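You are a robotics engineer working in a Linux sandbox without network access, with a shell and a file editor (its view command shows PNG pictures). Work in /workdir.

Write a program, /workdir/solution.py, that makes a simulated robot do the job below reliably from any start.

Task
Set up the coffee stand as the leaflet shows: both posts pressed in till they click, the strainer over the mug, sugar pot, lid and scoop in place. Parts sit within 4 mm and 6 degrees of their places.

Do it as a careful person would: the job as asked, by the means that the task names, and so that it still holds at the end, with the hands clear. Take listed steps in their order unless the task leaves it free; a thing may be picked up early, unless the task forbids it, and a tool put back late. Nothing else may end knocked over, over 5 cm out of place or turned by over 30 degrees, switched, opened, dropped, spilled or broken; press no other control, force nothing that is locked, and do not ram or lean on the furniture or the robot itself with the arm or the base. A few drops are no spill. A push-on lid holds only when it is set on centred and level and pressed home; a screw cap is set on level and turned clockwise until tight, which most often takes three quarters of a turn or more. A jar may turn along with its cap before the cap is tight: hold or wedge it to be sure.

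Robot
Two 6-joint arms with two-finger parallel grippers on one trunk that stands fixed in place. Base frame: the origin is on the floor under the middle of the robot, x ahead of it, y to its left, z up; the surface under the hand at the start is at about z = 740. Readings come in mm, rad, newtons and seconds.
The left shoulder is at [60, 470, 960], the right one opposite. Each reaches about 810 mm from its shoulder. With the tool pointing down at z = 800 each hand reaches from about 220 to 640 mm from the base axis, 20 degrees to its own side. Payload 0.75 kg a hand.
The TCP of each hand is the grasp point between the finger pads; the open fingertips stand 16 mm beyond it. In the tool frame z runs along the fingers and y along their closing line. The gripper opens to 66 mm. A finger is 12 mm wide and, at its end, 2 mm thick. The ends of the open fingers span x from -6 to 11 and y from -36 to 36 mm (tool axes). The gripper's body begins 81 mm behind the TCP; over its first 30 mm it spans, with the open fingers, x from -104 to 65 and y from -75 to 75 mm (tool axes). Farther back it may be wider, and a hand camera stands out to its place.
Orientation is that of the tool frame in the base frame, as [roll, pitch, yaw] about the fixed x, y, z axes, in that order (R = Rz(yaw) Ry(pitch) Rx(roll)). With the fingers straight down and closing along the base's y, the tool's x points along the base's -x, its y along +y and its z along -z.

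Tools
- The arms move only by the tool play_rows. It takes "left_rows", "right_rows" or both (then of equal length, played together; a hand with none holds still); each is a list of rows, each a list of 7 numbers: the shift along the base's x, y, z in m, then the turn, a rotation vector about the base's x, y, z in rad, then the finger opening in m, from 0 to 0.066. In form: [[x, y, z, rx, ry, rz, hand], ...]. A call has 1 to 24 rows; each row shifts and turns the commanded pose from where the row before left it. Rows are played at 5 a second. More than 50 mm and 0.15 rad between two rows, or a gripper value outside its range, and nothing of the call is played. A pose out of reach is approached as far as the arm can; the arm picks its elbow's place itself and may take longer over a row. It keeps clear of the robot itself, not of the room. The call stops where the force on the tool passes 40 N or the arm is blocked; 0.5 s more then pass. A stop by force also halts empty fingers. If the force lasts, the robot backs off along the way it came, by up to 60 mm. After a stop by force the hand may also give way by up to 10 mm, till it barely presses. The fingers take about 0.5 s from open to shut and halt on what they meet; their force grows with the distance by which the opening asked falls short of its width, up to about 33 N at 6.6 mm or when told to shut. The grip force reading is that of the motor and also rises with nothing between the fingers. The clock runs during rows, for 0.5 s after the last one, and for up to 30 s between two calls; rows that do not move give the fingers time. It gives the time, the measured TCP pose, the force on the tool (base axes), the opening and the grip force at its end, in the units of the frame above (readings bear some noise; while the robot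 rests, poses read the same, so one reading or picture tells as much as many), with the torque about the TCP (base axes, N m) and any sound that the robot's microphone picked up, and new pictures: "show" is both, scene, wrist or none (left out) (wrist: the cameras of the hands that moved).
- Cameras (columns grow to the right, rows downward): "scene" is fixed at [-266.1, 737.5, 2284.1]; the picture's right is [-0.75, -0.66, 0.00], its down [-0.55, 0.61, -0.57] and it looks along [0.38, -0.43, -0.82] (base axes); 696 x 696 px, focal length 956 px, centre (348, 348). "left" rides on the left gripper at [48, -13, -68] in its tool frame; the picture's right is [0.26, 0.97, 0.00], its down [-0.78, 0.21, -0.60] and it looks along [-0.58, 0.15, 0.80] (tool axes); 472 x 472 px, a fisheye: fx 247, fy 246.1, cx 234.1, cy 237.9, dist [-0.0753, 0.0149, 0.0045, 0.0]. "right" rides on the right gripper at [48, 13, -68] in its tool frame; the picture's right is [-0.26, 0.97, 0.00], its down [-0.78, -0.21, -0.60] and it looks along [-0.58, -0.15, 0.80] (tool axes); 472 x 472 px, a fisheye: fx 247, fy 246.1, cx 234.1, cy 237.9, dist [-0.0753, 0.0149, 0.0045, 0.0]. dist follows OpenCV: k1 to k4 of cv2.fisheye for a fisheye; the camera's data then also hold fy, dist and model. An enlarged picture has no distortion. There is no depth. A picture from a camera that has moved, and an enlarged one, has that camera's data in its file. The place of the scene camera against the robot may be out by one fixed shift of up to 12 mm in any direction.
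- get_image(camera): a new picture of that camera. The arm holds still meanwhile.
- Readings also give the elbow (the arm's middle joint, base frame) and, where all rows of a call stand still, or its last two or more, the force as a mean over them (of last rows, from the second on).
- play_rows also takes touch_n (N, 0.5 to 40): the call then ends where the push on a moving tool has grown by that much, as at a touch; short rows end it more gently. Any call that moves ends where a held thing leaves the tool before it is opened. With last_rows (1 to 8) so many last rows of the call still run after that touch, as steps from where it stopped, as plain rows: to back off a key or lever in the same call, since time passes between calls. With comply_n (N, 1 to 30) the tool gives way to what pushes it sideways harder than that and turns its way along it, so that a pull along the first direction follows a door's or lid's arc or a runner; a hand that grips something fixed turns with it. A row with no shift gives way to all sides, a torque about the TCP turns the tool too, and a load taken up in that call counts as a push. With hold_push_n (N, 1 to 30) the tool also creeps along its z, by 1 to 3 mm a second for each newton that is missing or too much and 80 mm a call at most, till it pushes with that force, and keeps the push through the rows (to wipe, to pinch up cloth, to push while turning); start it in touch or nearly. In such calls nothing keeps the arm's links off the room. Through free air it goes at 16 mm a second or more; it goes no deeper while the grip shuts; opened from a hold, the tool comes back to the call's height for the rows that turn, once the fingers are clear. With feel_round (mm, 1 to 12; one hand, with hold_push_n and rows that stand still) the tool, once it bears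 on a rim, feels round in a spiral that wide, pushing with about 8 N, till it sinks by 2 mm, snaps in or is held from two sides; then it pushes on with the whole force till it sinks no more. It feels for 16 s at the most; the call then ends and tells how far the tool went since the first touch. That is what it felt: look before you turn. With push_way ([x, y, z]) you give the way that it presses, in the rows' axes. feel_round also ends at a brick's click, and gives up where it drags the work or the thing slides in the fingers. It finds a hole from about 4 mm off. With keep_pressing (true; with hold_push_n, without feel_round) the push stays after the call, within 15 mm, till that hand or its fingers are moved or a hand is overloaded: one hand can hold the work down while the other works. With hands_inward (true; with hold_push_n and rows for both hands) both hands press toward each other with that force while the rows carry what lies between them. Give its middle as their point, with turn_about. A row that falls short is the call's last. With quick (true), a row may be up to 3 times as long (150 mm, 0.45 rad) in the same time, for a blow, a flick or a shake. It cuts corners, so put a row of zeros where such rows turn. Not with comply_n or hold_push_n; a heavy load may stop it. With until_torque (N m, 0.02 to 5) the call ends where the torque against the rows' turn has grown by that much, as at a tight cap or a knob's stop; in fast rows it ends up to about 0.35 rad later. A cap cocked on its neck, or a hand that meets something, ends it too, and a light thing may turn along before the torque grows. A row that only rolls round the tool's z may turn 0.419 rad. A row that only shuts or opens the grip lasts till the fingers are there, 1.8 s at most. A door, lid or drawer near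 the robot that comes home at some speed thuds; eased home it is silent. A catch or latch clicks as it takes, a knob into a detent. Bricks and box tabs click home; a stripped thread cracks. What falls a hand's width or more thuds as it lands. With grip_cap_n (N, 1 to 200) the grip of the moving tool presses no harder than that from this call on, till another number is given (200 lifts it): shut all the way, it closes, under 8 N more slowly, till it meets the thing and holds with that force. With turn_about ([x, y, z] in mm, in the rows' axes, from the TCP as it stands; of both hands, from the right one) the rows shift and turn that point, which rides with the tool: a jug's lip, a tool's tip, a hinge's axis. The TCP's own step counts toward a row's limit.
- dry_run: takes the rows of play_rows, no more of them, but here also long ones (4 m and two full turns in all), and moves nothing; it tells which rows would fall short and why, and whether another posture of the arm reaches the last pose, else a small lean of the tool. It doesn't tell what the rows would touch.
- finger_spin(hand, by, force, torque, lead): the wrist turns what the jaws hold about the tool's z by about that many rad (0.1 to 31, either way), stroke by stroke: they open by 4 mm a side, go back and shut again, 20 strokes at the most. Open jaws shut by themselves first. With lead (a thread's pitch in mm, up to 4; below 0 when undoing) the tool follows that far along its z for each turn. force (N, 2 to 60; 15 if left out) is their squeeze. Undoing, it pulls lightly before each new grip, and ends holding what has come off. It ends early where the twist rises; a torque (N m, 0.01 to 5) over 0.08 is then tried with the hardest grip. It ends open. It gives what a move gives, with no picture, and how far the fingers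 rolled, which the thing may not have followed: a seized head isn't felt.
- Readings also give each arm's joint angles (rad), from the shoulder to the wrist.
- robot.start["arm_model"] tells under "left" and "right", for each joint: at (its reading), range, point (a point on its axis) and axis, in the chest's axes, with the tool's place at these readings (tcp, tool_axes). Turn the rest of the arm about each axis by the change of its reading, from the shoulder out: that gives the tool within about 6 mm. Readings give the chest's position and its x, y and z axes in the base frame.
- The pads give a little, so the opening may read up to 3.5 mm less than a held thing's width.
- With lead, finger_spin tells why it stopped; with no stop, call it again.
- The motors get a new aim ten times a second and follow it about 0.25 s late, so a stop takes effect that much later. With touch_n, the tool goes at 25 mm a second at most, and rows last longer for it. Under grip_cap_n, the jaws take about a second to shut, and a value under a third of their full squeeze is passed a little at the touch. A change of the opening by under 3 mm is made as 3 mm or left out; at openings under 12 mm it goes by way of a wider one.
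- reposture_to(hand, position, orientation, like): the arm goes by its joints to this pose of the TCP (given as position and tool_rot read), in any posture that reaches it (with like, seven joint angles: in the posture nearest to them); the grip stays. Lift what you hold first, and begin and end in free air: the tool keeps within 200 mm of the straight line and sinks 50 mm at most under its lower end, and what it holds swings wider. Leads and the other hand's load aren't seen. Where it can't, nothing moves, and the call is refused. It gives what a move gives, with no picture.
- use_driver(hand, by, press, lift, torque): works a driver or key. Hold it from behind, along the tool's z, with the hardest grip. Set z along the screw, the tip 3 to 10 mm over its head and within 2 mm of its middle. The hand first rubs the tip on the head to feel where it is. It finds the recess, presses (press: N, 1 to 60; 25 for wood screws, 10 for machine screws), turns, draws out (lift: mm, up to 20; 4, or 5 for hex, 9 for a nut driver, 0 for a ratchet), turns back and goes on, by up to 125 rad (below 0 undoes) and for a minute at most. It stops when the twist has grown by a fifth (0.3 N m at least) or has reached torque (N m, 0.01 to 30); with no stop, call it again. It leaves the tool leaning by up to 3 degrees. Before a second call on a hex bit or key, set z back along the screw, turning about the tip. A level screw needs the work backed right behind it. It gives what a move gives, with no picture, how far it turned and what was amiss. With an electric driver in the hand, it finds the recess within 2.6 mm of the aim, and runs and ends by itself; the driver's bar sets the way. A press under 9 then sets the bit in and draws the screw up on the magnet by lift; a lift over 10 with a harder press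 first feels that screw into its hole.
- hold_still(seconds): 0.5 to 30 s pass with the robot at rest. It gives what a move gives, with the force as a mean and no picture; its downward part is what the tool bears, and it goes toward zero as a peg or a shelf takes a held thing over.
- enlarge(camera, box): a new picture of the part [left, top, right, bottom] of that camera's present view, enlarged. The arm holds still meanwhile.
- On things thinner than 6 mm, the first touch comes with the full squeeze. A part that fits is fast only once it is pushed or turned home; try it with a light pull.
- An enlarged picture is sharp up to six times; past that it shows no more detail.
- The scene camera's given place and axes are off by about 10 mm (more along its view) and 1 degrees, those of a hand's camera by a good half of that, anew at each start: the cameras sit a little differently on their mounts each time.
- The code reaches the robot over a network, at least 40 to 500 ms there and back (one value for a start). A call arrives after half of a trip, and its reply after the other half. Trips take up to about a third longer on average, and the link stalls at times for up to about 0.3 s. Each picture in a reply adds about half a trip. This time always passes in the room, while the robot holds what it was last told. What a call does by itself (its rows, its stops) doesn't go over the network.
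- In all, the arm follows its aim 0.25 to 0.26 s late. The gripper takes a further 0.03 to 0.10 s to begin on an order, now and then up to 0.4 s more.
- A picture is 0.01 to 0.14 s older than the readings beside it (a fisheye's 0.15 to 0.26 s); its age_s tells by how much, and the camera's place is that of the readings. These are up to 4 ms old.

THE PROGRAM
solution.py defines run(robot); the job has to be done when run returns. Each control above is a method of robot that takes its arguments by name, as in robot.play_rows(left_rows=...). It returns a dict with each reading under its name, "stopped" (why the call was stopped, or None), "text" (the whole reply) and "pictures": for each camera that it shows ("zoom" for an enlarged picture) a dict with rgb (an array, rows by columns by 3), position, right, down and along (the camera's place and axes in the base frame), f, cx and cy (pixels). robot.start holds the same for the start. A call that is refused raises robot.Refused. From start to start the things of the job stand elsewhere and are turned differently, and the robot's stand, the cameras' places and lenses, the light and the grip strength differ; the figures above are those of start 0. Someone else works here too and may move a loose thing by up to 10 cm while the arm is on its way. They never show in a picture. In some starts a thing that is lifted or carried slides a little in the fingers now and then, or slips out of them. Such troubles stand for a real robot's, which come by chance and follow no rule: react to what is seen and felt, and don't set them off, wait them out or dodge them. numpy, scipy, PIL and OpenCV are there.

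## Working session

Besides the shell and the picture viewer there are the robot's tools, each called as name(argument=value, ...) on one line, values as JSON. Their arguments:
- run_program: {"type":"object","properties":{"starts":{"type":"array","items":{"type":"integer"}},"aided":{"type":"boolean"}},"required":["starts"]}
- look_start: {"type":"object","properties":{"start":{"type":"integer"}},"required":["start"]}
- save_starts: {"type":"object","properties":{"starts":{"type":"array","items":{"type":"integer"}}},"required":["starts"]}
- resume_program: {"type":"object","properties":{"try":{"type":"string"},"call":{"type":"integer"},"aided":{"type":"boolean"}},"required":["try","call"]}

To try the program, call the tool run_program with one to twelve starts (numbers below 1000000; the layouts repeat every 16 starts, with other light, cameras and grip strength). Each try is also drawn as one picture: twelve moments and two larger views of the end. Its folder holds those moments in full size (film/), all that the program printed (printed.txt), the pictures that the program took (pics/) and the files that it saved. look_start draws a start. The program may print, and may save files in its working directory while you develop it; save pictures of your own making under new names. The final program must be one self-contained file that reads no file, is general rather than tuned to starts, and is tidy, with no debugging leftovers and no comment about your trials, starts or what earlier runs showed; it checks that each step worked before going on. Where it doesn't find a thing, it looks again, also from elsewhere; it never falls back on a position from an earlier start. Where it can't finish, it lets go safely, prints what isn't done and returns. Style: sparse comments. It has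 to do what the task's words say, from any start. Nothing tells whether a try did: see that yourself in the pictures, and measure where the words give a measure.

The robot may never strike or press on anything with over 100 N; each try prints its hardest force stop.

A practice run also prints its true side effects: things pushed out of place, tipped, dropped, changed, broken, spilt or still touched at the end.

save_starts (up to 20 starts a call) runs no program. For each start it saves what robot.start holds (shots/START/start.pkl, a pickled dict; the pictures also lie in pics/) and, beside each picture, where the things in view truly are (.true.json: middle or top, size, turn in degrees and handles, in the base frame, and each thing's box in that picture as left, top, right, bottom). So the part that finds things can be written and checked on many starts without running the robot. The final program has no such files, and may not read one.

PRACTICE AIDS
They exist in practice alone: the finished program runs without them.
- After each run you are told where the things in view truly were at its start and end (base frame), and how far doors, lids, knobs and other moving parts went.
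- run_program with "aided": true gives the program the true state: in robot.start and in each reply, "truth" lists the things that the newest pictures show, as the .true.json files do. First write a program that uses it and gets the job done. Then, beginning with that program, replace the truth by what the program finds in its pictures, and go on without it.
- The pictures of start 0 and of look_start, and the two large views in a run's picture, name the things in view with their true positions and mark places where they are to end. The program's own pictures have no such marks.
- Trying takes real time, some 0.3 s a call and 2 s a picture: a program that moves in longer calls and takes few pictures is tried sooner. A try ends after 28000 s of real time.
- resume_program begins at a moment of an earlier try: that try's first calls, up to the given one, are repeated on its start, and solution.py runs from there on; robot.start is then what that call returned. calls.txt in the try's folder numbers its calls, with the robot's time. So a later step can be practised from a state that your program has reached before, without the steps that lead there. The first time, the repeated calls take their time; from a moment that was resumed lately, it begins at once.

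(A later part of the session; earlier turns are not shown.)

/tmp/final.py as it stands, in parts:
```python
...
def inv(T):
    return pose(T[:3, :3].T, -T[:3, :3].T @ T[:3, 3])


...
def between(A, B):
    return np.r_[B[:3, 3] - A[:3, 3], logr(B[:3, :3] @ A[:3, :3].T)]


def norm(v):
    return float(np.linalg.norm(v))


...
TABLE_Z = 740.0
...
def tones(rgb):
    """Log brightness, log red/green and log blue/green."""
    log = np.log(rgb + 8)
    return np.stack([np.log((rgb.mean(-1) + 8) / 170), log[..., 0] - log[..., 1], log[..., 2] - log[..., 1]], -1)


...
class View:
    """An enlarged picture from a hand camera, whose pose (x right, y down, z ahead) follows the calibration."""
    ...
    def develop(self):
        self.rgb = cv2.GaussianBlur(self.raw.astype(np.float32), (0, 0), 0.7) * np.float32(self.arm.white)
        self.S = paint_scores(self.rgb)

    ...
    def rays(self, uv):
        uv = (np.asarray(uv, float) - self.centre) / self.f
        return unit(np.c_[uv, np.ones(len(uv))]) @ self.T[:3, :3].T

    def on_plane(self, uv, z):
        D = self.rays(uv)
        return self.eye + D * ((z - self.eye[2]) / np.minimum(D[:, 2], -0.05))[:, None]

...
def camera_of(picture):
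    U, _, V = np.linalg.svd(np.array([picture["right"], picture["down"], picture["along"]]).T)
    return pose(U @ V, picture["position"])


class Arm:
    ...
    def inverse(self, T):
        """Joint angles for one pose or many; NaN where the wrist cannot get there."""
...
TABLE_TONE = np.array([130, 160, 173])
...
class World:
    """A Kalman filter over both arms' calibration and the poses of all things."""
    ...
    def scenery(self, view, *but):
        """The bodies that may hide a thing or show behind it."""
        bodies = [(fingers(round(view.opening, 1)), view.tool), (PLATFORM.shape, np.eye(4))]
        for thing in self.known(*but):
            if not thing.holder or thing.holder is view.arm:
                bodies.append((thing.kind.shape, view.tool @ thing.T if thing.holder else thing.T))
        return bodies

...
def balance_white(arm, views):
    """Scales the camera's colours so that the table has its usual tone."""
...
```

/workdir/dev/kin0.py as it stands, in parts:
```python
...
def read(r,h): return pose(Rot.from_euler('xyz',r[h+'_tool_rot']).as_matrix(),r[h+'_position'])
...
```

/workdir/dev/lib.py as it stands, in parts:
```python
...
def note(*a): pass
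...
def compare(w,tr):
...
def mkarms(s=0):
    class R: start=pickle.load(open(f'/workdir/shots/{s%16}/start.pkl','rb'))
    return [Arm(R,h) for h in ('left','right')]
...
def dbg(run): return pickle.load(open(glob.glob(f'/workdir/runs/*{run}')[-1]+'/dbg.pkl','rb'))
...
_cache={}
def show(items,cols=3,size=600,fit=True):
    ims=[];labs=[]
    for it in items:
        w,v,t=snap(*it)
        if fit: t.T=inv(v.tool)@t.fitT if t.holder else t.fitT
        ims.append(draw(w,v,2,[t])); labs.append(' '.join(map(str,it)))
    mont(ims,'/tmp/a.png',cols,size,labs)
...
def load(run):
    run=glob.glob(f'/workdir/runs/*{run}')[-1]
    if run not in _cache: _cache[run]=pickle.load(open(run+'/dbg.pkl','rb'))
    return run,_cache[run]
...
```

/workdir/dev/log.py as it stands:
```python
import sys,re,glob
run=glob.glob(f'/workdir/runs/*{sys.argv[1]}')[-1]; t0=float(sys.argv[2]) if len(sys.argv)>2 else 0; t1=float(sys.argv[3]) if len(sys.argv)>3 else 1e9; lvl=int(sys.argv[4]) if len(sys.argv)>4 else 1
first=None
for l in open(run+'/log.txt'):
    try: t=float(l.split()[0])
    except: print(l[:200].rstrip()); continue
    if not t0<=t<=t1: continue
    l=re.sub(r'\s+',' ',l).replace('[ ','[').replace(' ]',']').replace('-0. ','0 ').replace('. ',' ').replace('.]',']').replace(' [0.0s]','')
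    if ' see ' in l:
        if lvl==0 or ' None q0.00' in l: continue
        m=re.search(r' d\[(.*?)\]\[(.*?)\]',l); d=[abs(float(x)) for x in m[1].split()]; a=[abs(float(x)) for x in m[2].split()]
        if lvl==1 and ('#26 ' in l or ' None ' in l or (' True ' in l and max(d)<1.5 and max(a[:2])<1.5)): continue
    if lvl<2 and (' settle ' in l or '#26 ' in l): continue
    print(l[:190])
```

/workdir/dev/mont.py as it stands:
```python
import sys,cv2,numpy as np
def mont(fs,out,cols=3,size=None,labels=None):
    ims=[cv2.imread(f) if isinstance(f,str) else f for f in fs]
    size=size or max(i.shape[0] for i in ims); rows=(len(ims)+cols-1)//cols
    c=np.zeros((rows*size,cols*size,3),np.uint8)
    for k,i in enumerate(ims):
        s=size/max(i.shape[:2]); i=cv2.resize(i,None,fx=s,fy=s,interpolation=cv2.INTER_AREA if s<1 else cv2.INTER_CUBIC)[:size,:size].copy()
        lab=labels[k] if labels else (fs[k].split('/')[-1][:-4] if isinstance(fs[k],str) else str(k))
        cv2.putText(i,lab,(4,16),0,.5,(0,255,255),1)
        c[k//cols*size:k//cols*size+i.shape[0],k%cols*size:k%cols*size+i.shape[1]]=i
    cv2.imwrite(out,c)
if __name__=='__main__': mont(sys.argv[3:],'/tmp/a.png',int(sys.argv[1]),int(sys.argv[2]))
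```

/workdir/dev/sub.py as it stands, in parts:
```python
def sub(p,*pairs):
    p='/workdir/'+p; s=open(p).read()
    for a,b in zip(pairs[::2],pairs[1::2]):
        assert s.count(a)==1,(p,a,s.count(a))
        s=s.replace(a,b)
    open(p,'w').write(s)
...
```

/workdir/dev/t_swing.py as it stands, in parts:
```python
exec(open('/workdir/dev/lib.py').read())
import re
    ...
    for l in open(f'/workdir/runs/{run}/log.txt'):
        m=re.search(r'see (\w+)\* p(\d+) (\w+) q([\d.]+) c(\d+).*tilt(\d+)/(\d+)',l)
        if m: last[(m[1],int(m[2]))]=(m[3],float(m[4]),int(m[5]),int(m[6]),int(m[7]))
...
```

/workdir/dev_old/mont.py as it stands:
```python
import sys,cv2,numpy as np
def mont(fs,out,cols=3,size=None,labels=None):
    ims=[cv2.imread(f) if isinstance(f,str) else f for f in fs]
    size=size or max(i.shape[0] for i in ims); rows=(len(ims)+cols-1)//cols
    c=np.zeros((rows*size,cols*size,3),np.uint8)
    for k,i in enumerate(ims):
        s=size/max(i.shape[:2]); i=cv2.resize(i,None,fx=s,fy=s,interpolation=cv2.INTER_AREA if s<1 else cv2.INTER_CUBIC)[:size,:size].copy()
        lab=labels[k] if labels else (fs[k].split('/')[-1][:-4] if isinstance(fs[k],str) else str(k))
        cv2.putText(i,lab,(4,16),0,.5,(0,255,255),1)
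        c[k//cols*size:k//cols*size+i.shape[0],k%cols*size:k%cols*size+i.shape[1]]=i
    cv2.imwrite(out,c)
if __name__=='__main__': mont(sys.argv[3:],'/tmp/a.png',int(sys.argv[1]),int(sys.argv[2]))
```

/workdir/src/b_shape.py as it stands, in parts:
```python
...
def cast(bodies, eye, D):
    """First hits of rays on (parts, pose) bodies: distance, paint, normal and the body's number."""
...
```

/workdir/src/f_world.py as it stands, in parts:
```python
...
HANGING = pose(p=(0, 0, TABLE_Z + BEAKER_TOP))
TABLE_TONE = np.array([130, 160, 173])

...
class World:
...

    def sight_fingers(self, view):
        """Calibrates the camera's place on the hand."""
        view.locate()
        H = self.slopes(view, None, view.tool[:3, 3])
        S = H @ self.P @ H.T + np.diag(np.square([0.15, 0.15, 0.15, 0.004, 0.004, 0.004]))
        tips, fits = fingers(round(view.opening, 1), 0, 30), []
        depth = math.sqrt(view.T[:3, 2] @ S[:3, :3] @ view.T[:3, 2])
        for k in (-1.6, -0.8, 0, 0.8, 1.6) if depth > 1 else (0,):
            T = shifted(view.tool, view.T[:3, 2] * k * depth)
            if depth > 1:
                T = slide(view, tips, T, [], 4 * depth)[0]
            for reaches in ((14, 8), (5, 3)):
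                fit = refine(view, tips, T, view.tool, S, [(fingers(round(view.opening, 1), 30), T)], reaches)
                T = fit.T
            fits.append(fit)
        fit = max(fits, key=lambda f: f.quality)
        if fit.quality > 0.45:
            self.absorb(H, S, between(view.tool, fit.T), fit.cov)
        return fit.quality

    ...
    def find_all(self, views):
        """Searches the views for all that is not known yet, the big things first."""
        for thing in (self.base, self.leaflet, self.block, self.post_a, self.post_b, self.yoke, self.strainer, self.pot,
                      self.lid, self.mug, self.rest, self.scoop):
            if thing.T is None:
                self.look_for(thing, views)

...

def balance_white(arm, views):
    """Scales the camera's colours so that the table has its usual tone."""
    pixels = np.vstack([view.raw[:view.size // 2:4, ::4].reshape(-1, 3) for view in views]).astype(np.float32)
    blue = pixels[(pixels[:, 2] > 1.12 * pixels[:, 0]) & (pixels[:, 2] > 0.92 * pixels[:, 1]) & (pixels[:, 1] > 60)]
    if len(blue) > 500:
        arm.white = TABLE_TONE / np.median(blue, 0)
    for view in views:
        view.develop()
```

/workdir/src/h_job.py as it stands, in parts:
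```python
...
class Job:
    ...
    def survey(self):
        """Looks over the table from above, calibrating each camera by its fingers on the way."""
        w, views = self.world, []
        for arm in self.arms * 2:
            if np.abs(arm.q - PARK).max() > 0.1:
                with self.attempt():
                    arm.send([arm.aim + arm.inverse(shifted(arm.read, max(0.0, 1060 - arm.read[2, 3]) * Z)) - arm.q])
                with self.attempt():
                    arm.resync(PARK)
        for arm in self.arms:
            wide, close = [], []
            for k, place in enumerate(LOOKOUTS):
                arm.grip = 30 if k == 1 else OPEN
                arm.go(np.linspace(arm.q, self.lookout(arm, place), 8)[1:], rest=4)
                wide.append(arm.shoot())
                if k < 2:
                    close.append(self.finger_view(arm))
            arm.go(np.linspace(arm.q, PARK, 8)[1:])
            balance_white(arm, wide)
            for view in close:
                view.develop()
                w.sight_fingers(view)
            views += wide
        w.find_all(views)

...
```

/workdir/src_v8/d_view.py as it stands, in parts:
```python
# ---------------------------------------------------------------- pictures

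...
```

View /tmp/a.png

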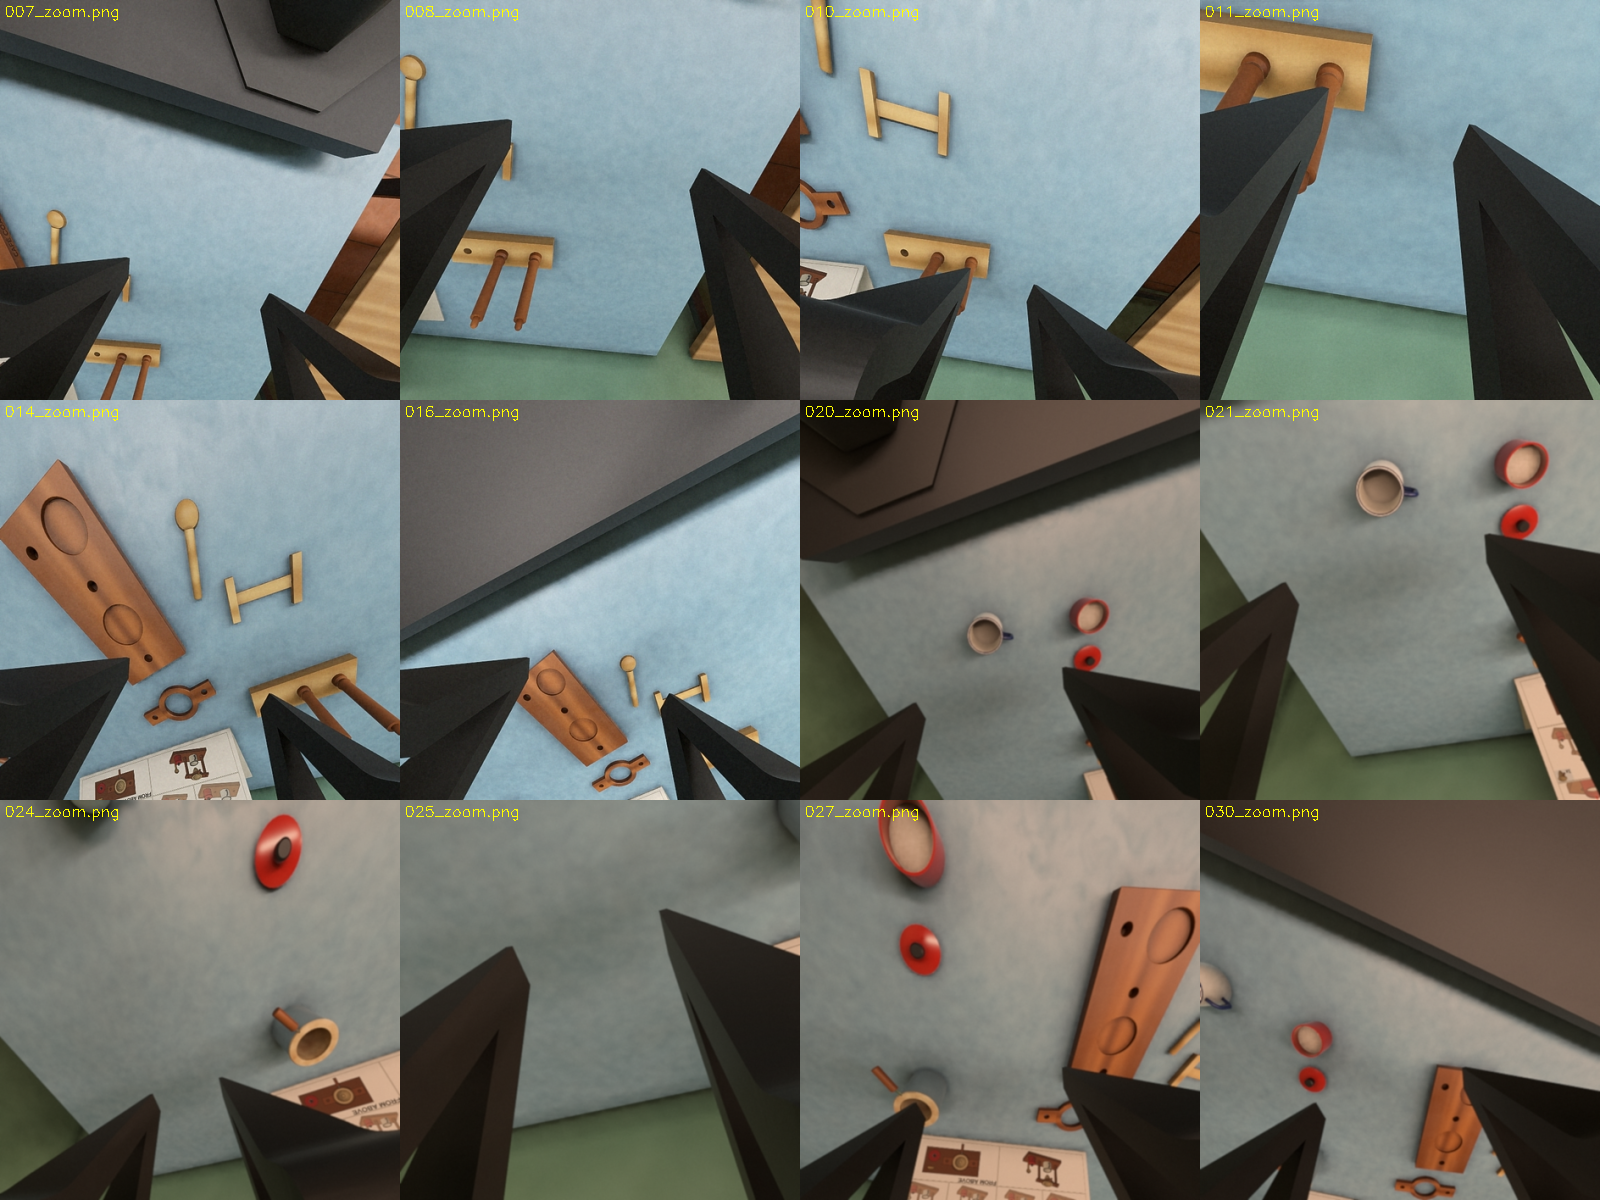

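```bash
cd /workdir && export OMP_NUM_THREADS=1 OPENBLAS_NUM_THREADS=1; cat > /tmp/wb.py <<'E'
exec(open('dev/lib.py').read())
import pickle
def survey_views(run):
    run,S=load(run); arms=mkarms(); w=World(arms)
    fs=sorted(glob.glob(f'{run}/pics/*_zoom.png'),key=lambda f:int(f.split('/')[-1].split('_')[0]))
    V=[];k=0;op={}
    for n,kw,rep,p in S['replies']:
        for s in('left','right'):
            if s+'_opening' in rep: op[s]=rep[s+'_opening']
        if n=='enlarge':
            a=arms[kw['camera']=='right']; pic=dict(p['zoom']); pic['rgb']=cv2.imread(fs[k])[:,:,::-1].copy(); k+=1
            a.q=a.inverse(camera_of(pic)@inv(a.camera)); a.opening=op[a.side]; v=View(pic,a); v.wide=kw['box']==[95,45,375,285]; V.append(v)
            if k==12: break
    del _cache[run]
    return w,V
if __name__=='__main__':
  seen=set()
  for r in sorted(glob.glob('runs/0[12]*'))[::-1]:
    n=r.split('start')[-1]
    if n in seen or not os.path.exists(r+'/dbg.pkl'): continue
    seen.add(n)
    try: w,V=survey_views(r.split('/')[-1])
    except Exception as e: continue
    o=[]
    for a in w.arms:
        vs=[v for v in V if v.arm is a and v.wide]
        if len(vs)<4: continue
        balance_white(a,vs); px=[]
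        for v in vs:
            g=np.arange(4,v.size,8); uv=np.stack(np.meshgrid(g,g),-1).reshape(-1,2)
            P=v.on_plane(uv,TABLE_Z); own=cast(w.scenery(v),v.eye,v.rays(uv))[3]
            k=(own<0)&(np.abs(P[:,0]-480)<250)&(np.abs(P[:,1])<520)
            px.append(v.raw[uv[k,1],uv[k,0]])
        px=np.vstack(px).astype(float); m=np.median(px,0)
        T=tones(px)[:,1:]; near=np.linalg.norm(T-np.median(T,0),axis=1)<0.15; m=np.median(px[near],0)
        o.append(f'{a.white} {TABLE_TONE/m/a.white} {near.mean():.2f}')
    print(r[5:],*o)
E
python3 /tmp/wb.py
```

```text
023_start99 [1.18 1.16 1.15] [1.08 1.06 1.04] 0.81 [1.13 1.13 1.09] [1.07 1.06 1.05] 0.88
023_start98 [0.96 1.05 1.08] [1.06 1.03 1.03] 0.80 [1.05 1.08 1.07] [1.07 1.06 1.05] 0.88
023_start97 [1.07 1.13 1.17] [1.09 1.06 1.05] 0.78 [1.09 1.17 1.19] [1.03 1.01 1.01] 0.89
023_start96 [0.87 0.92 0.96] [1.07 1.05 1.05] 0.75 [1.18 1.22 1.25] [1.07 1.05 1.05] 0.89
023_start142 [0.96 1.02 1.05] [1.08 1.05 1.04] 0.74 [1.15 1.14 1.13] [1.09 1.07 1.06] 0.92
023_start124 [0.86 0.91 0.94] [1.07 1.04 1.03] 0.85 [1.09 1.13 1.16] [1.06 1.04 1.04] 0.83
023_start111 [0.81 0.88 0.91] [1.05 1.02 1.02] 0.85 [1. 1. 1.] [0.98 1.19 1.35] 0.86
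023_start107 [1.07 1.05 1.02] [1.06 1.05 1.04] 0.74 [1.19 1.13 1.09] [1.04 1.03 1.03] 0.93
023_start103 [0.99 1.05 1.05] [1.07 1.05 1.04] 0.78 [1.23 1.23 1.24] [1.05 1.04 1.03] 0.89
023_start100 [0.9  0.95 0.97] [1.07 1.04 1.03] 0.85 [1.07 1.06 1.06] [1.07 1.05 1.04] 0.90
022_start93 [0.92 0.98 1.01] [1.06 1.04 1.04] 0.81 [0.91 0.93 0.96] [1.04 1.02 1.02] 0.95
022_start91 [0.8  0.81 0.79] [1.06 1.04 1.03] 0.73 [1.07 1.05 1.02] [1.05 1.03 1.03] 0.94
022_start89 [0.94 0.91 0.91] [1.06 1.02 1.02] 0.83 [1.06 1.05 1.05] [1.05 1.03 1.02] 0.87
022_start88 [0.94 0.99 1.02] [1.08 1.06 1.05] 0.85 [1.26 1.27 1.29] [1.05 1.04 1.03] 0.86
022_start86 [0.94 0.98 1.04] [1.08 1.06 1.06] 0.82 [1.11 1.13 1.18] [1.06 1.04 1.05] 0.92
022_start85 [1.09 1.15 1.2 ] [1.08 1.05 1.05] 0.83 [1.13 1.18 1.25] [1.04 1.02 1.02] 0.88
022_start82 [1.07 1.07 1.07] [1.08 1.06 1.04] 0.80 [1.16 1.17 1.14] [1.05 1.03 1.03] 0.88
022_start80 [0.89 0.94 0.98] [1.07 1.06 1.07] 0.74 [0.92 0.94 0.96] [1.05 1.03 1.03] 0.89
022_start126 [0.9  0.89 0.86] [1.07 1.05 1.04] 0.74 [1.12 1.13 1.1 ] [1.06 1.05 1.03] 0.92
021_start94 [1.08 1.13 1.24] [1.03 1.03 1.03] 0.74 [1.19 1.23 1.31] [1.05 1.05 1.04] 0.91
021_start141 [0.86 0.89 0.91] [1.06 1.04 1.03] 0.81 [1.2  1.27 1.29] [1.06 1.03 1.04] 0.94
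021_start125 [0.72 0.76 0.78] [1.03 1.02 1.02] 0.82 [0.84 0.87 0.89] [1.04 1.02 1.02] 0.95
021_start109 [1.2  1.13 1.05] [1.02 1.01 1.01] 0.81 [1.43 1.3  1.21] [0.99 0.98 0.99] 0.95
020_start92 [0.98 1.03 1.05] [1.08 1.05 1.04] 0.85 [0.99 1.03 1.04] [1.05 1.04 1.02] 0.83
020_start110 [1.17 1.11 1.06] [1.07 1.04 1.04] 0.73 [1.26 1.18 1.09] [1.02 1.01 1.01] 0.92
020_start108 [1.   1.05 1.07] [1.07 1.04 1.04] 0.85 [1.2  1.23 1.25] [1.06 1.04 1.04] 0.84
019_start79 [0.97 0.98 0.97] [1.09 1.06 1.05] 0.84 [1.14 1.14 1.13] [1.09 1.08 1.07] 0.86
019_start78 [1.03 1.08 1.14] [1.07 1.03 1.03] 0.74 [1.06 1.11 1.16] [1.07 1.05 1.05] 0.90
019_start77 [0.99 1.03 1.02] [1.06 1.05 1.04] 0.80 [1.11 1.14 1.15] [1.07 1.05 1.05] 0.94
019_start76 [0.85 0.86 0.86] [1.09 1.05 1.04] 0.85 [0.89 0.89 0.91] [1.06 1.04 1.03] 0.84
019_start74 [1.01 0.98 0.97] [1.06 1.03 1.03] 0.78 [1.17 1.12 1.09] [1.07 1.05 1.05] 0.96
019_start72 [0.87 0.94 0.98] [1.07 1.04 1.03] 0.85 [1.09 1.09 1.07] [1.05 1.04 1.04] 0.85
019_start71 [0.82 0.87 0.87] [1.08 1.05 1.04] 0.79 [1.04 0.96 0.9 ] [0.96 0.96 0.96] 0.89
019_start70 [1.17 1.27 1.29] [1.07 1.04 1.05] 0.83 [1.17 1.2  1.2 ] [1.08 1.06 1.06] 0.92
019_start68 [0.93 0.92 0.89] [1.07 1.04 1.03] 0.85 [1.01 1.05 1.09] [1.02 1.02 1.01] 0.90
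019_start67 [0.89 0.91 0.9 ] [1.1  1.07 1.05] 0.81 [1.05 1.06 1.05] [1.05 1.03 1.03] 0.89
019_start66 [0.95 0.91 0.87] [1.07 1.05 1.04] 0.81 [1.11 1.1  1.05] [1.08 1.06 1.06] 0.87
019_start65 [0.84 0.87 0.89] [1.07 1.04 1.03] 0.79 [1.17 1.17 1.15] [1.05 1.04 1.03] 0.89
018_start61 [1.07 1.08 1.04] [1.06 1.03 1.02] 0.81 [1.17 1.17 1.11] [1.07 1.05 1.04] 0.95
018_start59 [0.92 0.95 0.93] [1.1  1.08 1.07] 0.74 [1.09 1.08 1.04] [1.06 1.04 1.04] 0.94
018_start58 [1.34 1.22 1.15] [1.01 1.01 1.01] 0.78 [1.06 1.05 1.03] [1.07 1.05 1.04] 0.96
018_start57 [0.9  0.92 0.9 ] [1.08 1.04 1.03] 0.84 [1.08 1.11 1.12] [1.03 1.02 1.02] 0.87
018_start55 [0.99 0.97 0.96] [1.08 1.05 1.03] 0.79 [1.06 1.07 1.07] [1.07 1.06 1.06] 0.89
018_start54 [1.01 1.1  1.12] [1.07 1.06 1.05] 0.80 [1.12 1.19 1.21] [1.06 1.05 1.04] 0.92
018_start53 [1.1  1.13 1.12] [1.09 1.08 1.06] 0.83 [1.13 1.15 1.11] [1.06 1.05 1.05] 0.88
018_start48 [1.02 0.99 0.96] [1.07 1.05 1.04] 0.76 [1.1  1.1  1.09] [1.1  1.06 1.04] 0.88
017_start43 [0.87 0.92 0.93] [1.07 1.04 1.03] 0.75 [1.01 0.96 0.95] [1.05 1.04 1.02] 0.93
017_start42 [0.92 0.98 1.02] [1.07 1.04 1.04] 0.77 [1.07 1.08 1.1 ] [1.06 1.05 1.05] 0.96
017_start41 [0.88 0.95 1.01] [1.03 1.02 1.03] 0.82 [1.16 1.19 1.23] [1.04 1.03 1.03] 0.86
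017_start40 [0.94 0.97 0.99] [1.08 1.05 1.04] 0.85 [1.05 0.99 0.97] [1.06 1.05 1.04] 0.84
017_start39 [0.94 0.99 1.01] [1.09 1.05 1.04] 0.78 [1.16 1.2  1.24] [1.07 1.06 1.05] 0.89
017_start38 [1.03 1.04 0.99] [1.08 1.06 1.04] 0.81 [1.01 1.02 0.98] [1.05 1.03 1.03] 0.92
017_start37 [0.98 1.01 1.  ] [1.08 1.05 1.04] 0.84 [1.12 1.07 1.02] [1.05 1.02 1.02] 0.88
017_start36 [0.99 1.05 1.09] [1.07 1.03 1.03] 0.85 [1.16 1.19 1.18] [1.08 1.06 1.06] 0.89
017_start35 [0.91 0.95 0.96] [1.09 1.05 1.05] 0.80 [1.11 1.09 1.09] [1.07 1.06 1.05] 0.89
017_start34 [0.9  0.93 0.91] [1.1  1.06 1.04] 0.80 [1.09 1.05 1.  ] [1.03 1.01 1.01] 0.88
017_start33 [1.04 1.09 1.12] [1.09 1.06 1.05] 0.78 [0.94 1.   1.02] [1.03 1.02 1.02] 0.90
017_start32 [1.06 1.13 1.11] [1.07 1.04 1.03] 0.75 [1.07 1.12 1.13] [1.04 1.03 1.03] 0.89
016_start14 [0.8  0.82 0.83] [1.07 1.03 1.02] 0.75 [0.97 0.99 0.98] [1.08 1.05 1.04] 0.93
016_start13 [1.05 1.03 1.02] [1.06 1.05 1.04] 0.81 [1.02 1.03 1.03] [1.06 1.05 1.04] 0.95
016_start11 [1.02 1.04 1.02] [1.07 1.03 1.03] 0.74 [1.05 1.03 0.99] [1.07 1.05 1.05] 0.93
016_start10 [1.15 1.12 1.02] [1.03 1.01 1.01] 0.77 [1.17 1.19 1.13] [1.1  1.06 1.06] 0.96
015_start9 [0.82 0.85 0.84] [1.09 1.06 1.05] 0.85 [1.02 1.02 0.99] [1.06 1.04 1.04] 0.86
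015_start7 [1.07 1.11 1.15] [1.07 1.05 1.05] 0.78 [1.09 1.11 1.13] [1.07 1.06 1.06] 0.90
015_start6 [0.94 0.98 0.97] [1.1  1.07 1.06] 0.78 [0.95 0.94 0.9 ] [1.05 1.04 1.04] 0.92
015_start0 [0.94 0.96 0.99] [1.09 1.06 1.05] 0.76 [1.01 1.03 1.07] [1.07 1.03 1.03] 0.89
014_start8 [0.79 0.84 0.88] [1.08 1.06 1.04] 0.85 [1.29 1.25 1.24] [1.05 1.03 1.03] 0.86
014_start5 [0.96 0.98 0.98] [1.06 1.04 1.03] 0.83 [1.12 1.2  1.25] [1.01 1.01 1.01] 0.86
014_start3 [1.02 1.03 1.04] [1.1  1.06 1.05] 0.80 [1.14 1.13 1.07] [1.08 1.06 1.05] 0.88
014_start12 [1.07 1.06 1.02] [1.07 1.04 1.03] 0.85 [1.16 1.11 1.07] [1.07 1.05 1.05] 0.84
013_start4 [1.   1.01 1.02] [1.07 1.06 1.06] 0.85 [1.21 1.2  1.19] [1.08 1.06 1.05] 0.90
013_start2 [1.02 1.03 1.05] [1.09 1.07 1.06] 0.79 [1.1  1.11 1.14] [1.06 1.04 1.04] 0.87
013_start1 [0.82 0.86 0.9 ] [1.08 1.05 1.04] 0.80 [0.92 0.96 0.99] [1.01 1.   1.  ] 0.90
012_start31 [1.06 1.05 1.02] [1.09 1.06 1.05] 0.83 [1.07 1.06 0.99] [1.08 1.06 1.05] 0.86
012_start27 [1.07 1.08 1.04] [1.1  1.07 1.06] 0.74 [1.07 1.08 1.05] [1.07 1.06 1.04] 0.93
012_start26 [1.02 1.02 1.  ] [1.08 1.05 1.04] 0.77 [1.01 0.98 0.93] [1.08 1.06 1.04] 0.95
012_start16 [0.98 0.99 0.99] [1.1  1.07 1.07] 0.76 [1.02 0.99 0.99] [1.04 1.03 1.01] 0.90
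011_start15 [0.91 0.98 1.01] [1.07 1.04 1.04] 0.84 [1.16 1.16 1.15] [1.05 1.03 1.03] 0.86
```

```bash
cd /workdir && export OMP_NUM_THREADS=1 OPENBLAS_NUM_THREADS=1; cat > /tmp/e.py <<'E'
exec(open('dev/sub.py').read())
s=open('src/f_world.py').read()
s=s[:s.index("\n\ndef balance_white")]
open('src/f_world.py','w').write(s)
sub('src/f_world.py', "TABLE_TONE = np.array([130, 160, 173])", "TABLE_TONE = np.array([122, 153, 167])",
'''    def sight_fingers(self, view):
''','''    def balance_white(self, arm, views):
        """Scales the camera's colours so that the table has its usual tone."""
        pixels = []
        for view in views:
            uv = np.mgrid[4:view.size:8, 4:view.size:8].reshape(2, -1).T
            bare = cast(self.scenery(view), view.eye, view.rays(uv))[3] < 0
            bare &= (np.abs(view.on_plane(uv, TABLE_Z)[:, :2] - [480, 0]) < [250, 520]).all(1)
            pixels.append(view.raw[uv[bare, 1], uv[bare, 0]])
        pixels = np.vstack(pixels).astype(float)
        hues = tones(pixels)[:, 1:]
        arm.white = TABLE_TONE / np.median(pixels[np.linalg.norm(hues - np.median(hues, 0), axis=1) < 0.15], 0)

    def sight_fingers(self, view):
''')
sub('src/h_job.py', """            balance_white(arm, wide)
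            for view in close:
                view.develop()
                w.sight_fingers(view)
""","""            w.balance_white(arm, wide)
            for view in wide + close:
                view.develop()
            for view in close:
                w.sight_fingers(view)
""")
E
python3 /tmp/e.py; tail -3 src/f_world.py
cat > dev/resurvey.py <<'E'
src=open('/tmp/wb.py').read().split("if __name__")[0] if False else None
exec(open('/workdir/dev/lib.py').read())
def survey_views(run):
    run,S=load(run); arms=mkarms(); w=World(arms)
    for a in arms:
        a.note(S['start']); lens=inv(a.read)@camera_of(S['start']['pictures'][a.side]); a.lens=lens if norm(between(lens,a.camera)[:3])>2.2 else a.camera
    fs=sorted(glob.glob(f'{run}/pics/*_zoom.png'),key=lambda f:int(f.split('/')[-1].split('_')[0]))
    V=[];k=0;op={};tr={}
    for n,kw,rep,p in S['replies']:
        for s in('left','right'):
            if s+'_opening' in rep: op[s]=rep[s+'_opening']
        for t in rep.get('truth') or []: tr[(t['name'],round(t['centre'][1]))]=t
        if n=='enlarge':
            a=arms[kw['camera']=='right']; pic=dict(p['zoom']); pic['rgb']=cv2.imread(fs[k])[:,:,::-1].copy(); k+=1
            a.q=a.inverse(camera_of(pic)@inv(a.lens)); a.opening=op[a.side]; v=View(pic,a); v.wide=kw['box']==[95,45,375,285]; V.append(v)
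            if k==12: break
    del _cache[run]
    return w,V,list(tr.values())
def resurvey(run):
    w,V,tr=survey_views(run); Q=[]
    for a in w.arms:
        vs=[v for v in V if v.arm is a]; w.balance_white(a,[v for v in vs if v.wide])
        for v in vs: v.develop()
        Q+=[round(w.sight_fingers(v),2) for v in vs if not v.wide]
    w.find_all([v for v in V if v.wide]); return w,V,tr,Q
if __name__=='__main__':
    for r in sys.argv[1:]:
        try: w,V,tr,Q=resurvey(r.split('/')[-1])
        except Exception as e: print(r,'ERR',e); continue
        c=compare(w,tr); print(r.split('/')[-1],min(Q),' '.join(x for x in c.replace(' ','_').replace('_base','').split('_') if 0) or [x for x in __import__('re').findall(r'\w+:MISSING|\w+ [\d.]+\S*',c) if 'MISS' in x or float(__import__('re').findall(r' ([\d.]+)',x)[0])>9 or ('@' in x and abs(float(x.split('@')[1].strip('!')))>6)],flush=True)
E
(python3 dev/resurvey.py runs/023* runs/022* runs/021* runs/020* runs/016* > /tmp/r1.txt & python3 dev/resurvey.py runs/019* runs/018* runs/017* > /tmp/r2.txt; wait); cat /tmp/r1.txt /tmp/r2.txt | sed 's/_start/:/' | tr '\n' ';'
```

```text
        there = view.on_plane([home + (np.array(corner) - reach) * cell], spot[2])[0]
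        found.append((best, shifted(T, there - spot)))
    return found
Still running in the background as job /tmp/bash_jobs.1000/1639219eb229 (pid 10693).
```

```bash
cd /workdir && python3 dev/log.py 023_start100 474 900 0 | cut -c1-170 | grep -v "stair" | head -120
```

```text
 474.2 #259 ===== post_a 
 474.2 #259 PLAN post_b left cost0.2 w17.2 gc0.0 lean20>20 to base[482.4 66.6 750.1] [0.1s] 
 495.7 #271 at [-0.7 -1.7 -0.6] [-8.4 2.7 0.8] 
 497.6 #272 grip 0 -> 16.8 f[-8.6 3.1 0] 
 500.1 #274 PLAN post_b left cost0.1 w17.2 gc0.0 lean20>21 to base[482.2 66.6 750] 
 518.0 #284 entry 6.8 [4.1 -4.7] [1.3 -2.5 15.6] 
 530.8 #292 entry 3.7 [4.3 -3.7] [-4.1 4.2 12.3] 
 544.5 #301 entry 3.0 [2.7 -3.2] [-4.9 3.8 8.7] 
 555.4 #308 entry 3.0 [5.9 -4.4] [-2.4 3.9 9.4] 
 572.6 #318 entry 2.6 [2 0.4] [-6.9 5.7 4] 
 587.6 #327 entry 1.0 [1.4 -5] [-6.4 5.4 5.1] 
 600.0 #335 entry 1.6 [-1.4 -1.4] [-3.8 3.8 4.5] 
 611.5 #342 entry 0.1 [5.9 -4.5] [-2.9 3.5 4] 
 622.4 #349 nudge -1.0 
 624.5 #350 entry -1.2 [4.3 -0.6] [-0.8 1.5 8.1] 
 635.5 #357 nudge -1.7 
 637.6 #358 entry -2.4 [1.6 -5.4] [-4.3 4.5 4.4] 
 640.0 #359 down 9.3 [8.4 -6.7 12.2] 
 644.6 #361 SETBACK the post_b does not go in 
 644.6 #361 PLAN post_b left cost0.2 w17.2 gc0.0 lean31>29 to base[483 65.8 750.1] [0.1s] 
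 661.1 #371 nudge -1.6 
 663.1 #372 entry -2.4 [4.8 -1.2] [-4.4 6.1 4.9] 
 665.5 #373 down 10.2 [-0.2 1.7 8.9] 
 679.0 #381 entry -2.9 [0.3 0.8] [-5.4 6 1.2] 
 681.5 #382 down 11.0 [6.6 -6.6 2] 
 693.6 #389 entry -2.7 [0.1 0.6] [-4.7 5.4 1.9] 
 696.1 #390 down 11.2 [6.1 -5.4 2.4] 
 708.0 #397 entry -2.4 [3.3 0.6] [-5.4 6.7 2.2] 
 710.7 #398 down 10.7 [5.7 -4.7 1.4] 
 724.9 #406 entry -0.7 [3.3 0.2] [-4.5 6.3 3.5] 
 738.3 #414 entry 1.0 [3.5 -3] [-3.5 4.9 4.5] 
 750.4 #422 entry 0.5 [-0.4 -0.9] [-4 5.5 4.6] 
 761.3 #429 entry -0.3 [6.7 -1] [-3.6 6.5 4.2] 
 774.8 #437 entry -0.1 [3.8 2.9] [-4.3 5.2 4.6] 
 785.7 #444 entry 0.7 [1.2 -3.4] [-3.7 5.9 4.7] 
 789.9 #446 SETBACK the post_b does not go in 
 789.9 #446 PLAN post_b left cost0.9 w17.2 gc0.0 lean57>57 to base[481.1 64.1 750.1] [0.1s] 
 810.3 #457 entry 2.6 [1.1 -2.9] [-6.4 2.6 5.7] 
 823.2 #465 entry 0.4 [1.4 -3.2] [-6.9 3.7 5] 
 834.4 #472 entry 0.3 [-0.1 0.5] [-6.7 4.1 3.9] 
 845.5 #479 entry -0.1 [1.6 -3.4] [-6.9 3 4.2] 
 856.8 #486 entry -0.6 [1.7 -2.5] [-7.7 4 4.2] 
 870.8 #493 entry -9.8 [-0.9 1.6] [-2.2 0.5 3.3] 
 878.4 #495 down -10.9 [1.2 -1.1 1.9] 
 880.3 #496 press 11 -29.8 [0 0.1 1.8] None False 
 881.4 #498 seen [-12.2 17.3 -31.9 -1.9 5.8 -170.1] 
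 884.5 #499 grip 33.2 -> 33.6 f[0.4 -0.3 0] 
 888.2 #501 SETBACK the post_b is not where it was 
 899.8 #505 INQ0 post_b wide p505 0.07[0.0][599 270 827]t0 0.07[0.0][585 328 827]t0 true [([599.0, 72.0, 829.0], 0), ([470.0, 100.0, 773.0], 90)] [0s] 
 899.8 #506 INQ1 post_b close p506 0.07[0.0][599 270 827]t0 0.07[0.0][585 328 827]t0 true [([599.0, 72.0, 829.0], 0), ([470.0, 100.0, 773.0], 90)] [0s] 
```

```bash
cd /workdir && python3 dev/log.py 023_start100 497 560 2 | cut -c1-170 | head -70
```

```text
 497.6 #272 grip 0 -> 16.8 f[-8.6 3.1 0] 
 500.1 #274 see post_b* p274 True q0.71 c173 d[-3.9 -1 -1][-0.4 1.3 0.1] err[-4.9 6.3 8.4] true[603.0, 265.0, 846.0] yaw-79/104 tilt1/1 
 500.1 #274 PLAN post_b left cost0.1 w17.2 gc0.0 lean20>21 to base[482.2 66.6 750] 
 504.9 #276 see post_b* p276 True q0.82 c89 d[0 0 -0.2][0 0 -0] err[-3 6.6 9.2] true[487.0, 60.0, 877.0] yaw-108/76 tilt0/0 
 504.9 #276 see base p276 True q0.97 c113 d[0.2 -1 0.7][0 0 -0.1] err[-0.8 4.6 0.1] true[506.0, 64.0, 752.0] yaw-175/-174 tilt0/0 
 504.9 #277 see post_b* p277 True q0.89 c65 d[0.1 0 -0.1][0 0 -0] err[-2.9 6.9 8.6] true[487.0, 60.0, 877.0] yaw-108/76 tilt0/0 
 504.9 #277 see base p277 True q0.95 c147 d[0.3 0 -0.4][0 0.2 -0] err[-0.5 4.6 -0.1] true[506.0, 64.0, 752.0] yaw-175/-175 tilt0/0 
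 508.2 #278 settle [0.9 0.6 -0.5][0.1 0.1 0.1] f[1.5 -1.2 2.7] 
 508.2 #279 see post_b* p279 True q0.77 c51 d[0 0 -0.1][0 0 0] err[-3.5 6 9.1] true[485.0, 60.0, 843.0] yaw-108/75 tilt0/0 
 508.2 #279 see base p279 True q0.90 c138 d[-0.2 -0.3 -0.1][-0.1 0 0] err[-0.7 4.3 -0.1] true[506.0, 64.0, 752.0] yaw-175/-175 tilt0/0 
 510.7 #280 stair 8.8 [0.5 -2.4] 
 512.7 #281 stair 8.7 [0.6 -2.8] 
 512.7 #282 see post_b* p282 False q0.73 c54 d[0 0 0][0 0 0] err[-3.6 5.3 8.9] true[487.0, 59.0, 843.0] yaw-108/75 tilt0/1 
 512.7 #282 see post_b* p282 True q0.82 c54 d[-0.5 1.5 -0.6][0.7 0.2 -0.3] err[-3.8 5.8 8.3] true[487.0, 59.0, 843.0] yaw-108/75 tilt0/0 
 512.7 #282 see base p282 True q0.91 c138 d[-0.1 0 0.1][0.3 0 -0] err[-0.7 4.1 0] true[506.0, 64.0, 752.0] yaw-175/-175 tilt0/0 
 515.6 #283 stair 8.3 [2.8 -3.5] 
 518.0 #284 entry 6.8 [4.1 -4.7] [1.3 -2.5 15.6] 
 521.6 #286 settle [-1.1 -0.9 1.9][0.2 0.1 0.2] f[7.4 -7.6 -0.8] 
 521.6 #287 see post_b* p287 True q0.80 c53 d[0 0.1 -0.3][0.1 0 -0.1] err[-2.6 5.9 6.6] true[486.0, 61.0, 843.0] yaw-108/75 tilt1/0 
 521.6 #287 see base p287 True q0.92 c136 d[-0.1 0.2 -0][0 0 0] err[-0.6 4.3 0] true[506.0, 64.0, 752.0] yaw-175/-175 tilt0/0 
 524.1 #288 stair 6.2 [1 0.4] 
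 526.0 #289 stair 6.1 [2.2 -1.2] 
 526.0 #290 see post_b* p290 True q0.79 c56 d[-0.8 1.8 -1.6][1.1 0.5 -0.1] err[-2.5 5.3 4.8] true[487.0, 60.0, 843.0] yaw-108/75 tilt2/1 
 526.0 #290 see base p290 True q0.93 c139 d[0 -0.3 0.1][0 0 -0] err[-0.6 3.9 0.1] true[506.0, 64.0, 752.0] yaw-175/-175 tilt0/0 
 528.5 #291 stair 4.5 [1.4 0.2] 
 530.8 #292 entry 3.7 [4.3 -3.7] [-4.1 4.2 12.3] 
 536.1 #295 settle [0.4 1.1 5.2][-0.2 -0.5 -0.4] f[-7.1 6 3] 
 536.1 #296 see post_b* p296 True q0.65 c49 d[0.1 0.1 0.2][-0.2 -0.1 -0.2] err[-1.1 4.4 4.2] true[483.0, 61.0, 843.0] yaw-107/76 tilt4/1 
 536.1 #296 see base p296 True q0.94 c127 d[0.4 0.2 0.4][-0.2 0 0] err[-0.1 4.1 0.4] true[506.0, 64.0, 752.0] yaw-175/-175 tilt0/0 
 538.4 #297 stair 4.6 [-0.7 0.8] 
 540.1 #298 stair 3.4 [-0.3 0.7] 
 540.1 #299 see post_b* p299 True q0.64 c44 d[-0.2 0.3 0.1][0.1 0 -0] err[-1.2 5.2 3.9] true[483.0, 62.0, 843.0] yaw-106/76 tilt5/1 
 540.1 #299 see base p299 True q0.94 c129 d[0.1 0 -0.4][0 0 0] err[-0.1 4.1 0] true[506.0, 64.0, 752.0] yaw-175/-175 tilt0/0 
 542.4 #300 stair 3.8 [0.8 -0.6] 
 544.5 #301 entry 3.0 [2.7 -3.2] [-4.9 3.8 8.7] 
 546.4 #302 settle [-0.8 0.2 1.5][0 -0.2 -0.3] f[4.3 -4.2 -2.7] 
 546.4 #303 see post_b* p303 True q0.77 c51 d[2.9 1.6 0.2][0.6 -2.1 -0.9] err[0.5 3.8 4.4] true[485.0, 62.0, 846.0] yaw-106/75 tilt8/2 
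 546.4 #303 see base p303 True q0.89 c137 d[0.1 0.3 0.2][0.1 0 0] err[0 4.4 0.1] true[506.0, 64.0, 752.0] yaw-175/-174 tilt0/0 
 548.9 #304 stair 6.4 [1 0.2] 
 550.8 #305 stair 2.9 [2.1 -0.9] 
 550.8 #306 see post_b* p306 True q0.76 c47 d[-0.9 0.7 0.7][0.2 0.2 -0.2] err[0.4 3.9 3.9] true[483.0, 60.0, 843.0] yaw-107/74 tilt8/2 
 550.8 #306 see base p306 True q0.89 c135 d[0 -0.4 -0.1][0 0 -0] err[0 3.9 0.1] true[506.0, 64.0, 752.0] yaw-175/-175 tilt0/0 
 553.1 #307 stair 3.8 [1.9 -0.4] 
 555.4 #308 entry 3.0 [5.9 -4.4] [-2.4 3.9 9.4] 
```

```bash
cd /workdir && export OMP_NUM_THREADS=1 OPENBLAS_NUM_THREADS=1; cat /tmp/r1.txt /tmp/r2.txt | sed 's/_start/:/' | tr '\n' ';'; echo; python3 dev/log.py 023_start100 474 498 2 | cut -c1-170; python3 - <<'E'
exec(open('dev/lib.py').read())
r='023_start100'
show([(r,274,'post_b'),(r,276,'post_b'),(r,277,'post_b'),(r,279,'post_b'),(r,296,'post_b'),(r,303,'post_b')],3,560)
E
```

```text
023:100 0.94 [];023:103 0.97 [];023:107 0.95 [];023:111 0.93 [];023:124 0.87 [];023:142 0.93 [];023:96 0.96 [];023:97 0.68 [];023:98 0.96 [];023:99 0.94 [];022:126 0.89 [];022:142 0.94 [];022:80 0.97 [];022:82 0.94 [];022:85 0.95 ['base 9.5!!', 'beaker 12.1!!', 'pot 12.2!!', 'lid 12.5!!', 'strain 12.7!!'];022:86 0.94 [];022:88 0.9 [];022:89 0.86 ['beaker 9.3!!', 'pot 10.3!!', 'strain 10.1!!'];022:91 0.96 ['mug 10.4@40!!'];022:93 0.91 [];021:109 0.91 ['scoop 9.3!!'];021:125 0.9 [];021:126 0.89 [];021:141 0.82 [];021:142 0.94 [];021:93 0.91 [];021:94 0.91 [];020:108 0.89 [];020:109 0.92 [];020:110 0.92 [];020:125 0.9 [];020:126 0.88 [];020:92 0.88 [];020:93 0.91 [];020:94 0.91 [];runs/016:10 ERR 'start';runs/016:11 ERR 'start';runs/016:13 ERR 'start';runs/016:14 ERR 'start';019:65 0.05 [];019:66 0.96 [];019:67 0.93 [];019:68 0.93 [];019:70 0.97 [];019:71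 0.96 [];019:72 0.92 ['block 9.1!!', 'post_b 9.1!!'];019:74 0.91 ['beaker 20.9!!', 'strain 12.6z-4!!'];019:76 0.86 [];019:77 0.88 [];019:78 0.91 [];019:79 0.92 [];018:48 0.96 [];018:53 0.92 ['base 11.1!!', 'beaker 14.0!!', 'mug 10.9!!', 'pot 13.7!!', 'lid 14.3!!', 'scoop 9.8!!', 'strain 14.2!!'];018:54 0.95 [];018:55 0.97 [];018:57 0.86 ['beaker 9.8!!', 'mug 9.1!!', 'pot 10.0!!', 'lid 9.2!!', 'scoop 9.6@-4!!', 'strain 10.5!!'];018:58 0.92 [];018:59 0.92 ['mug 7.6@20!!'];018:61 0.91 [];017:32 0.86 [];017:33 0.97 [];017:34 0.95 [];017:35 0.92 [];017:36 0.94 [];017:37 0.93 ['base 9.6!!', 'beaker 12.4!!', 'pot 12.5!!', 'lid 12.9!!', 'strain 13.0!!'];017:38 0.96 [];017:39 0.94 [];017:40 0.92 [];017:41 0.42 ['pot 10.2!!', 'strain 9.3!!'];017:42 0.91 [];017:43 0.68 [];
 474.2 #259 see base p259 True q1.00 c58 d[-0.1 0.5 -0.4][0 0.1 0] err[-0.7 4.8 -0.1] true[506.0, 64.0, 752.0] yaw-175/-174 tilt0/0 
 474.2 #259 see post_a p259 True q0.93 c93 d[0.2 -0.1 0.2][-0.1 0.1 -0] err[-0.8 6 0] true[599.0, 72.0, 829.0] yaw-24/-174 tilt0/0 
 474.2 #259 ===== post_a 
 474.2 #259 PLAN post_b left cost0.2 w17.2 gc0.0 lean20>20 to base[482.4 66.6 750.1] [0.1s] 
 477.7 #261 see block p261 True q1.00 c90 d[0.2 0.9 -0][0.1 0 0] err[-3.1 6.6 -0.1] true[602.0, 263.0, 751.0] yaw-77/104 tilt0/0 
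 477.7 #261 see post_a p261 True q0.95 c20 d[-0.3 0.2 -0.6][0 0 -0] err[-1 5.9 -0.2] true[599.0, 72.0, 829.0] yaw-24/-174 tilt0/0 
 477.7 #262 see post_b p262 True q0.96 c68 d[-0.3 0 1.1][-0.1 -0.1 -0] err[-3.2 6.6 0.7] true[602.0, 263.0, 827.0] yaw-77/104 tilt0/0 
 480.8 #264 see post_b p264 True q0.98 c148 d[-0.1 -0.4 -0.3][0 -0.3 -0] err[-3.6 6.4 0.5] true[602.0, 263.0, 827.0] yaw-77/104 tilt0/0 
 484.7 #266 settle [0.5 0.2 0.6][-0.1 -1 0.1] f[9.4 -3.3 -0] 
 489.4 #268 see post_b p268 True q0.96 c159 d[0.5 -0.2 -1.2][0 0.2 0] err[-2.9 6.2 -0.2] true[602.0, 263.0, 827.0] yaw-77/104 tilt0/0 
 493.8 #270 settle [0.4 0.1 0.5][0.1 0.1 -0.1] f[-6.8 2.2 0.9] 
 495.7 #271 at [-0.7 -1.7 -0.6] [-8.4 2.7 0.8] 
 497.6 #272 grip 0 -> 16.8 f[-8.6 3.1 0] 
```

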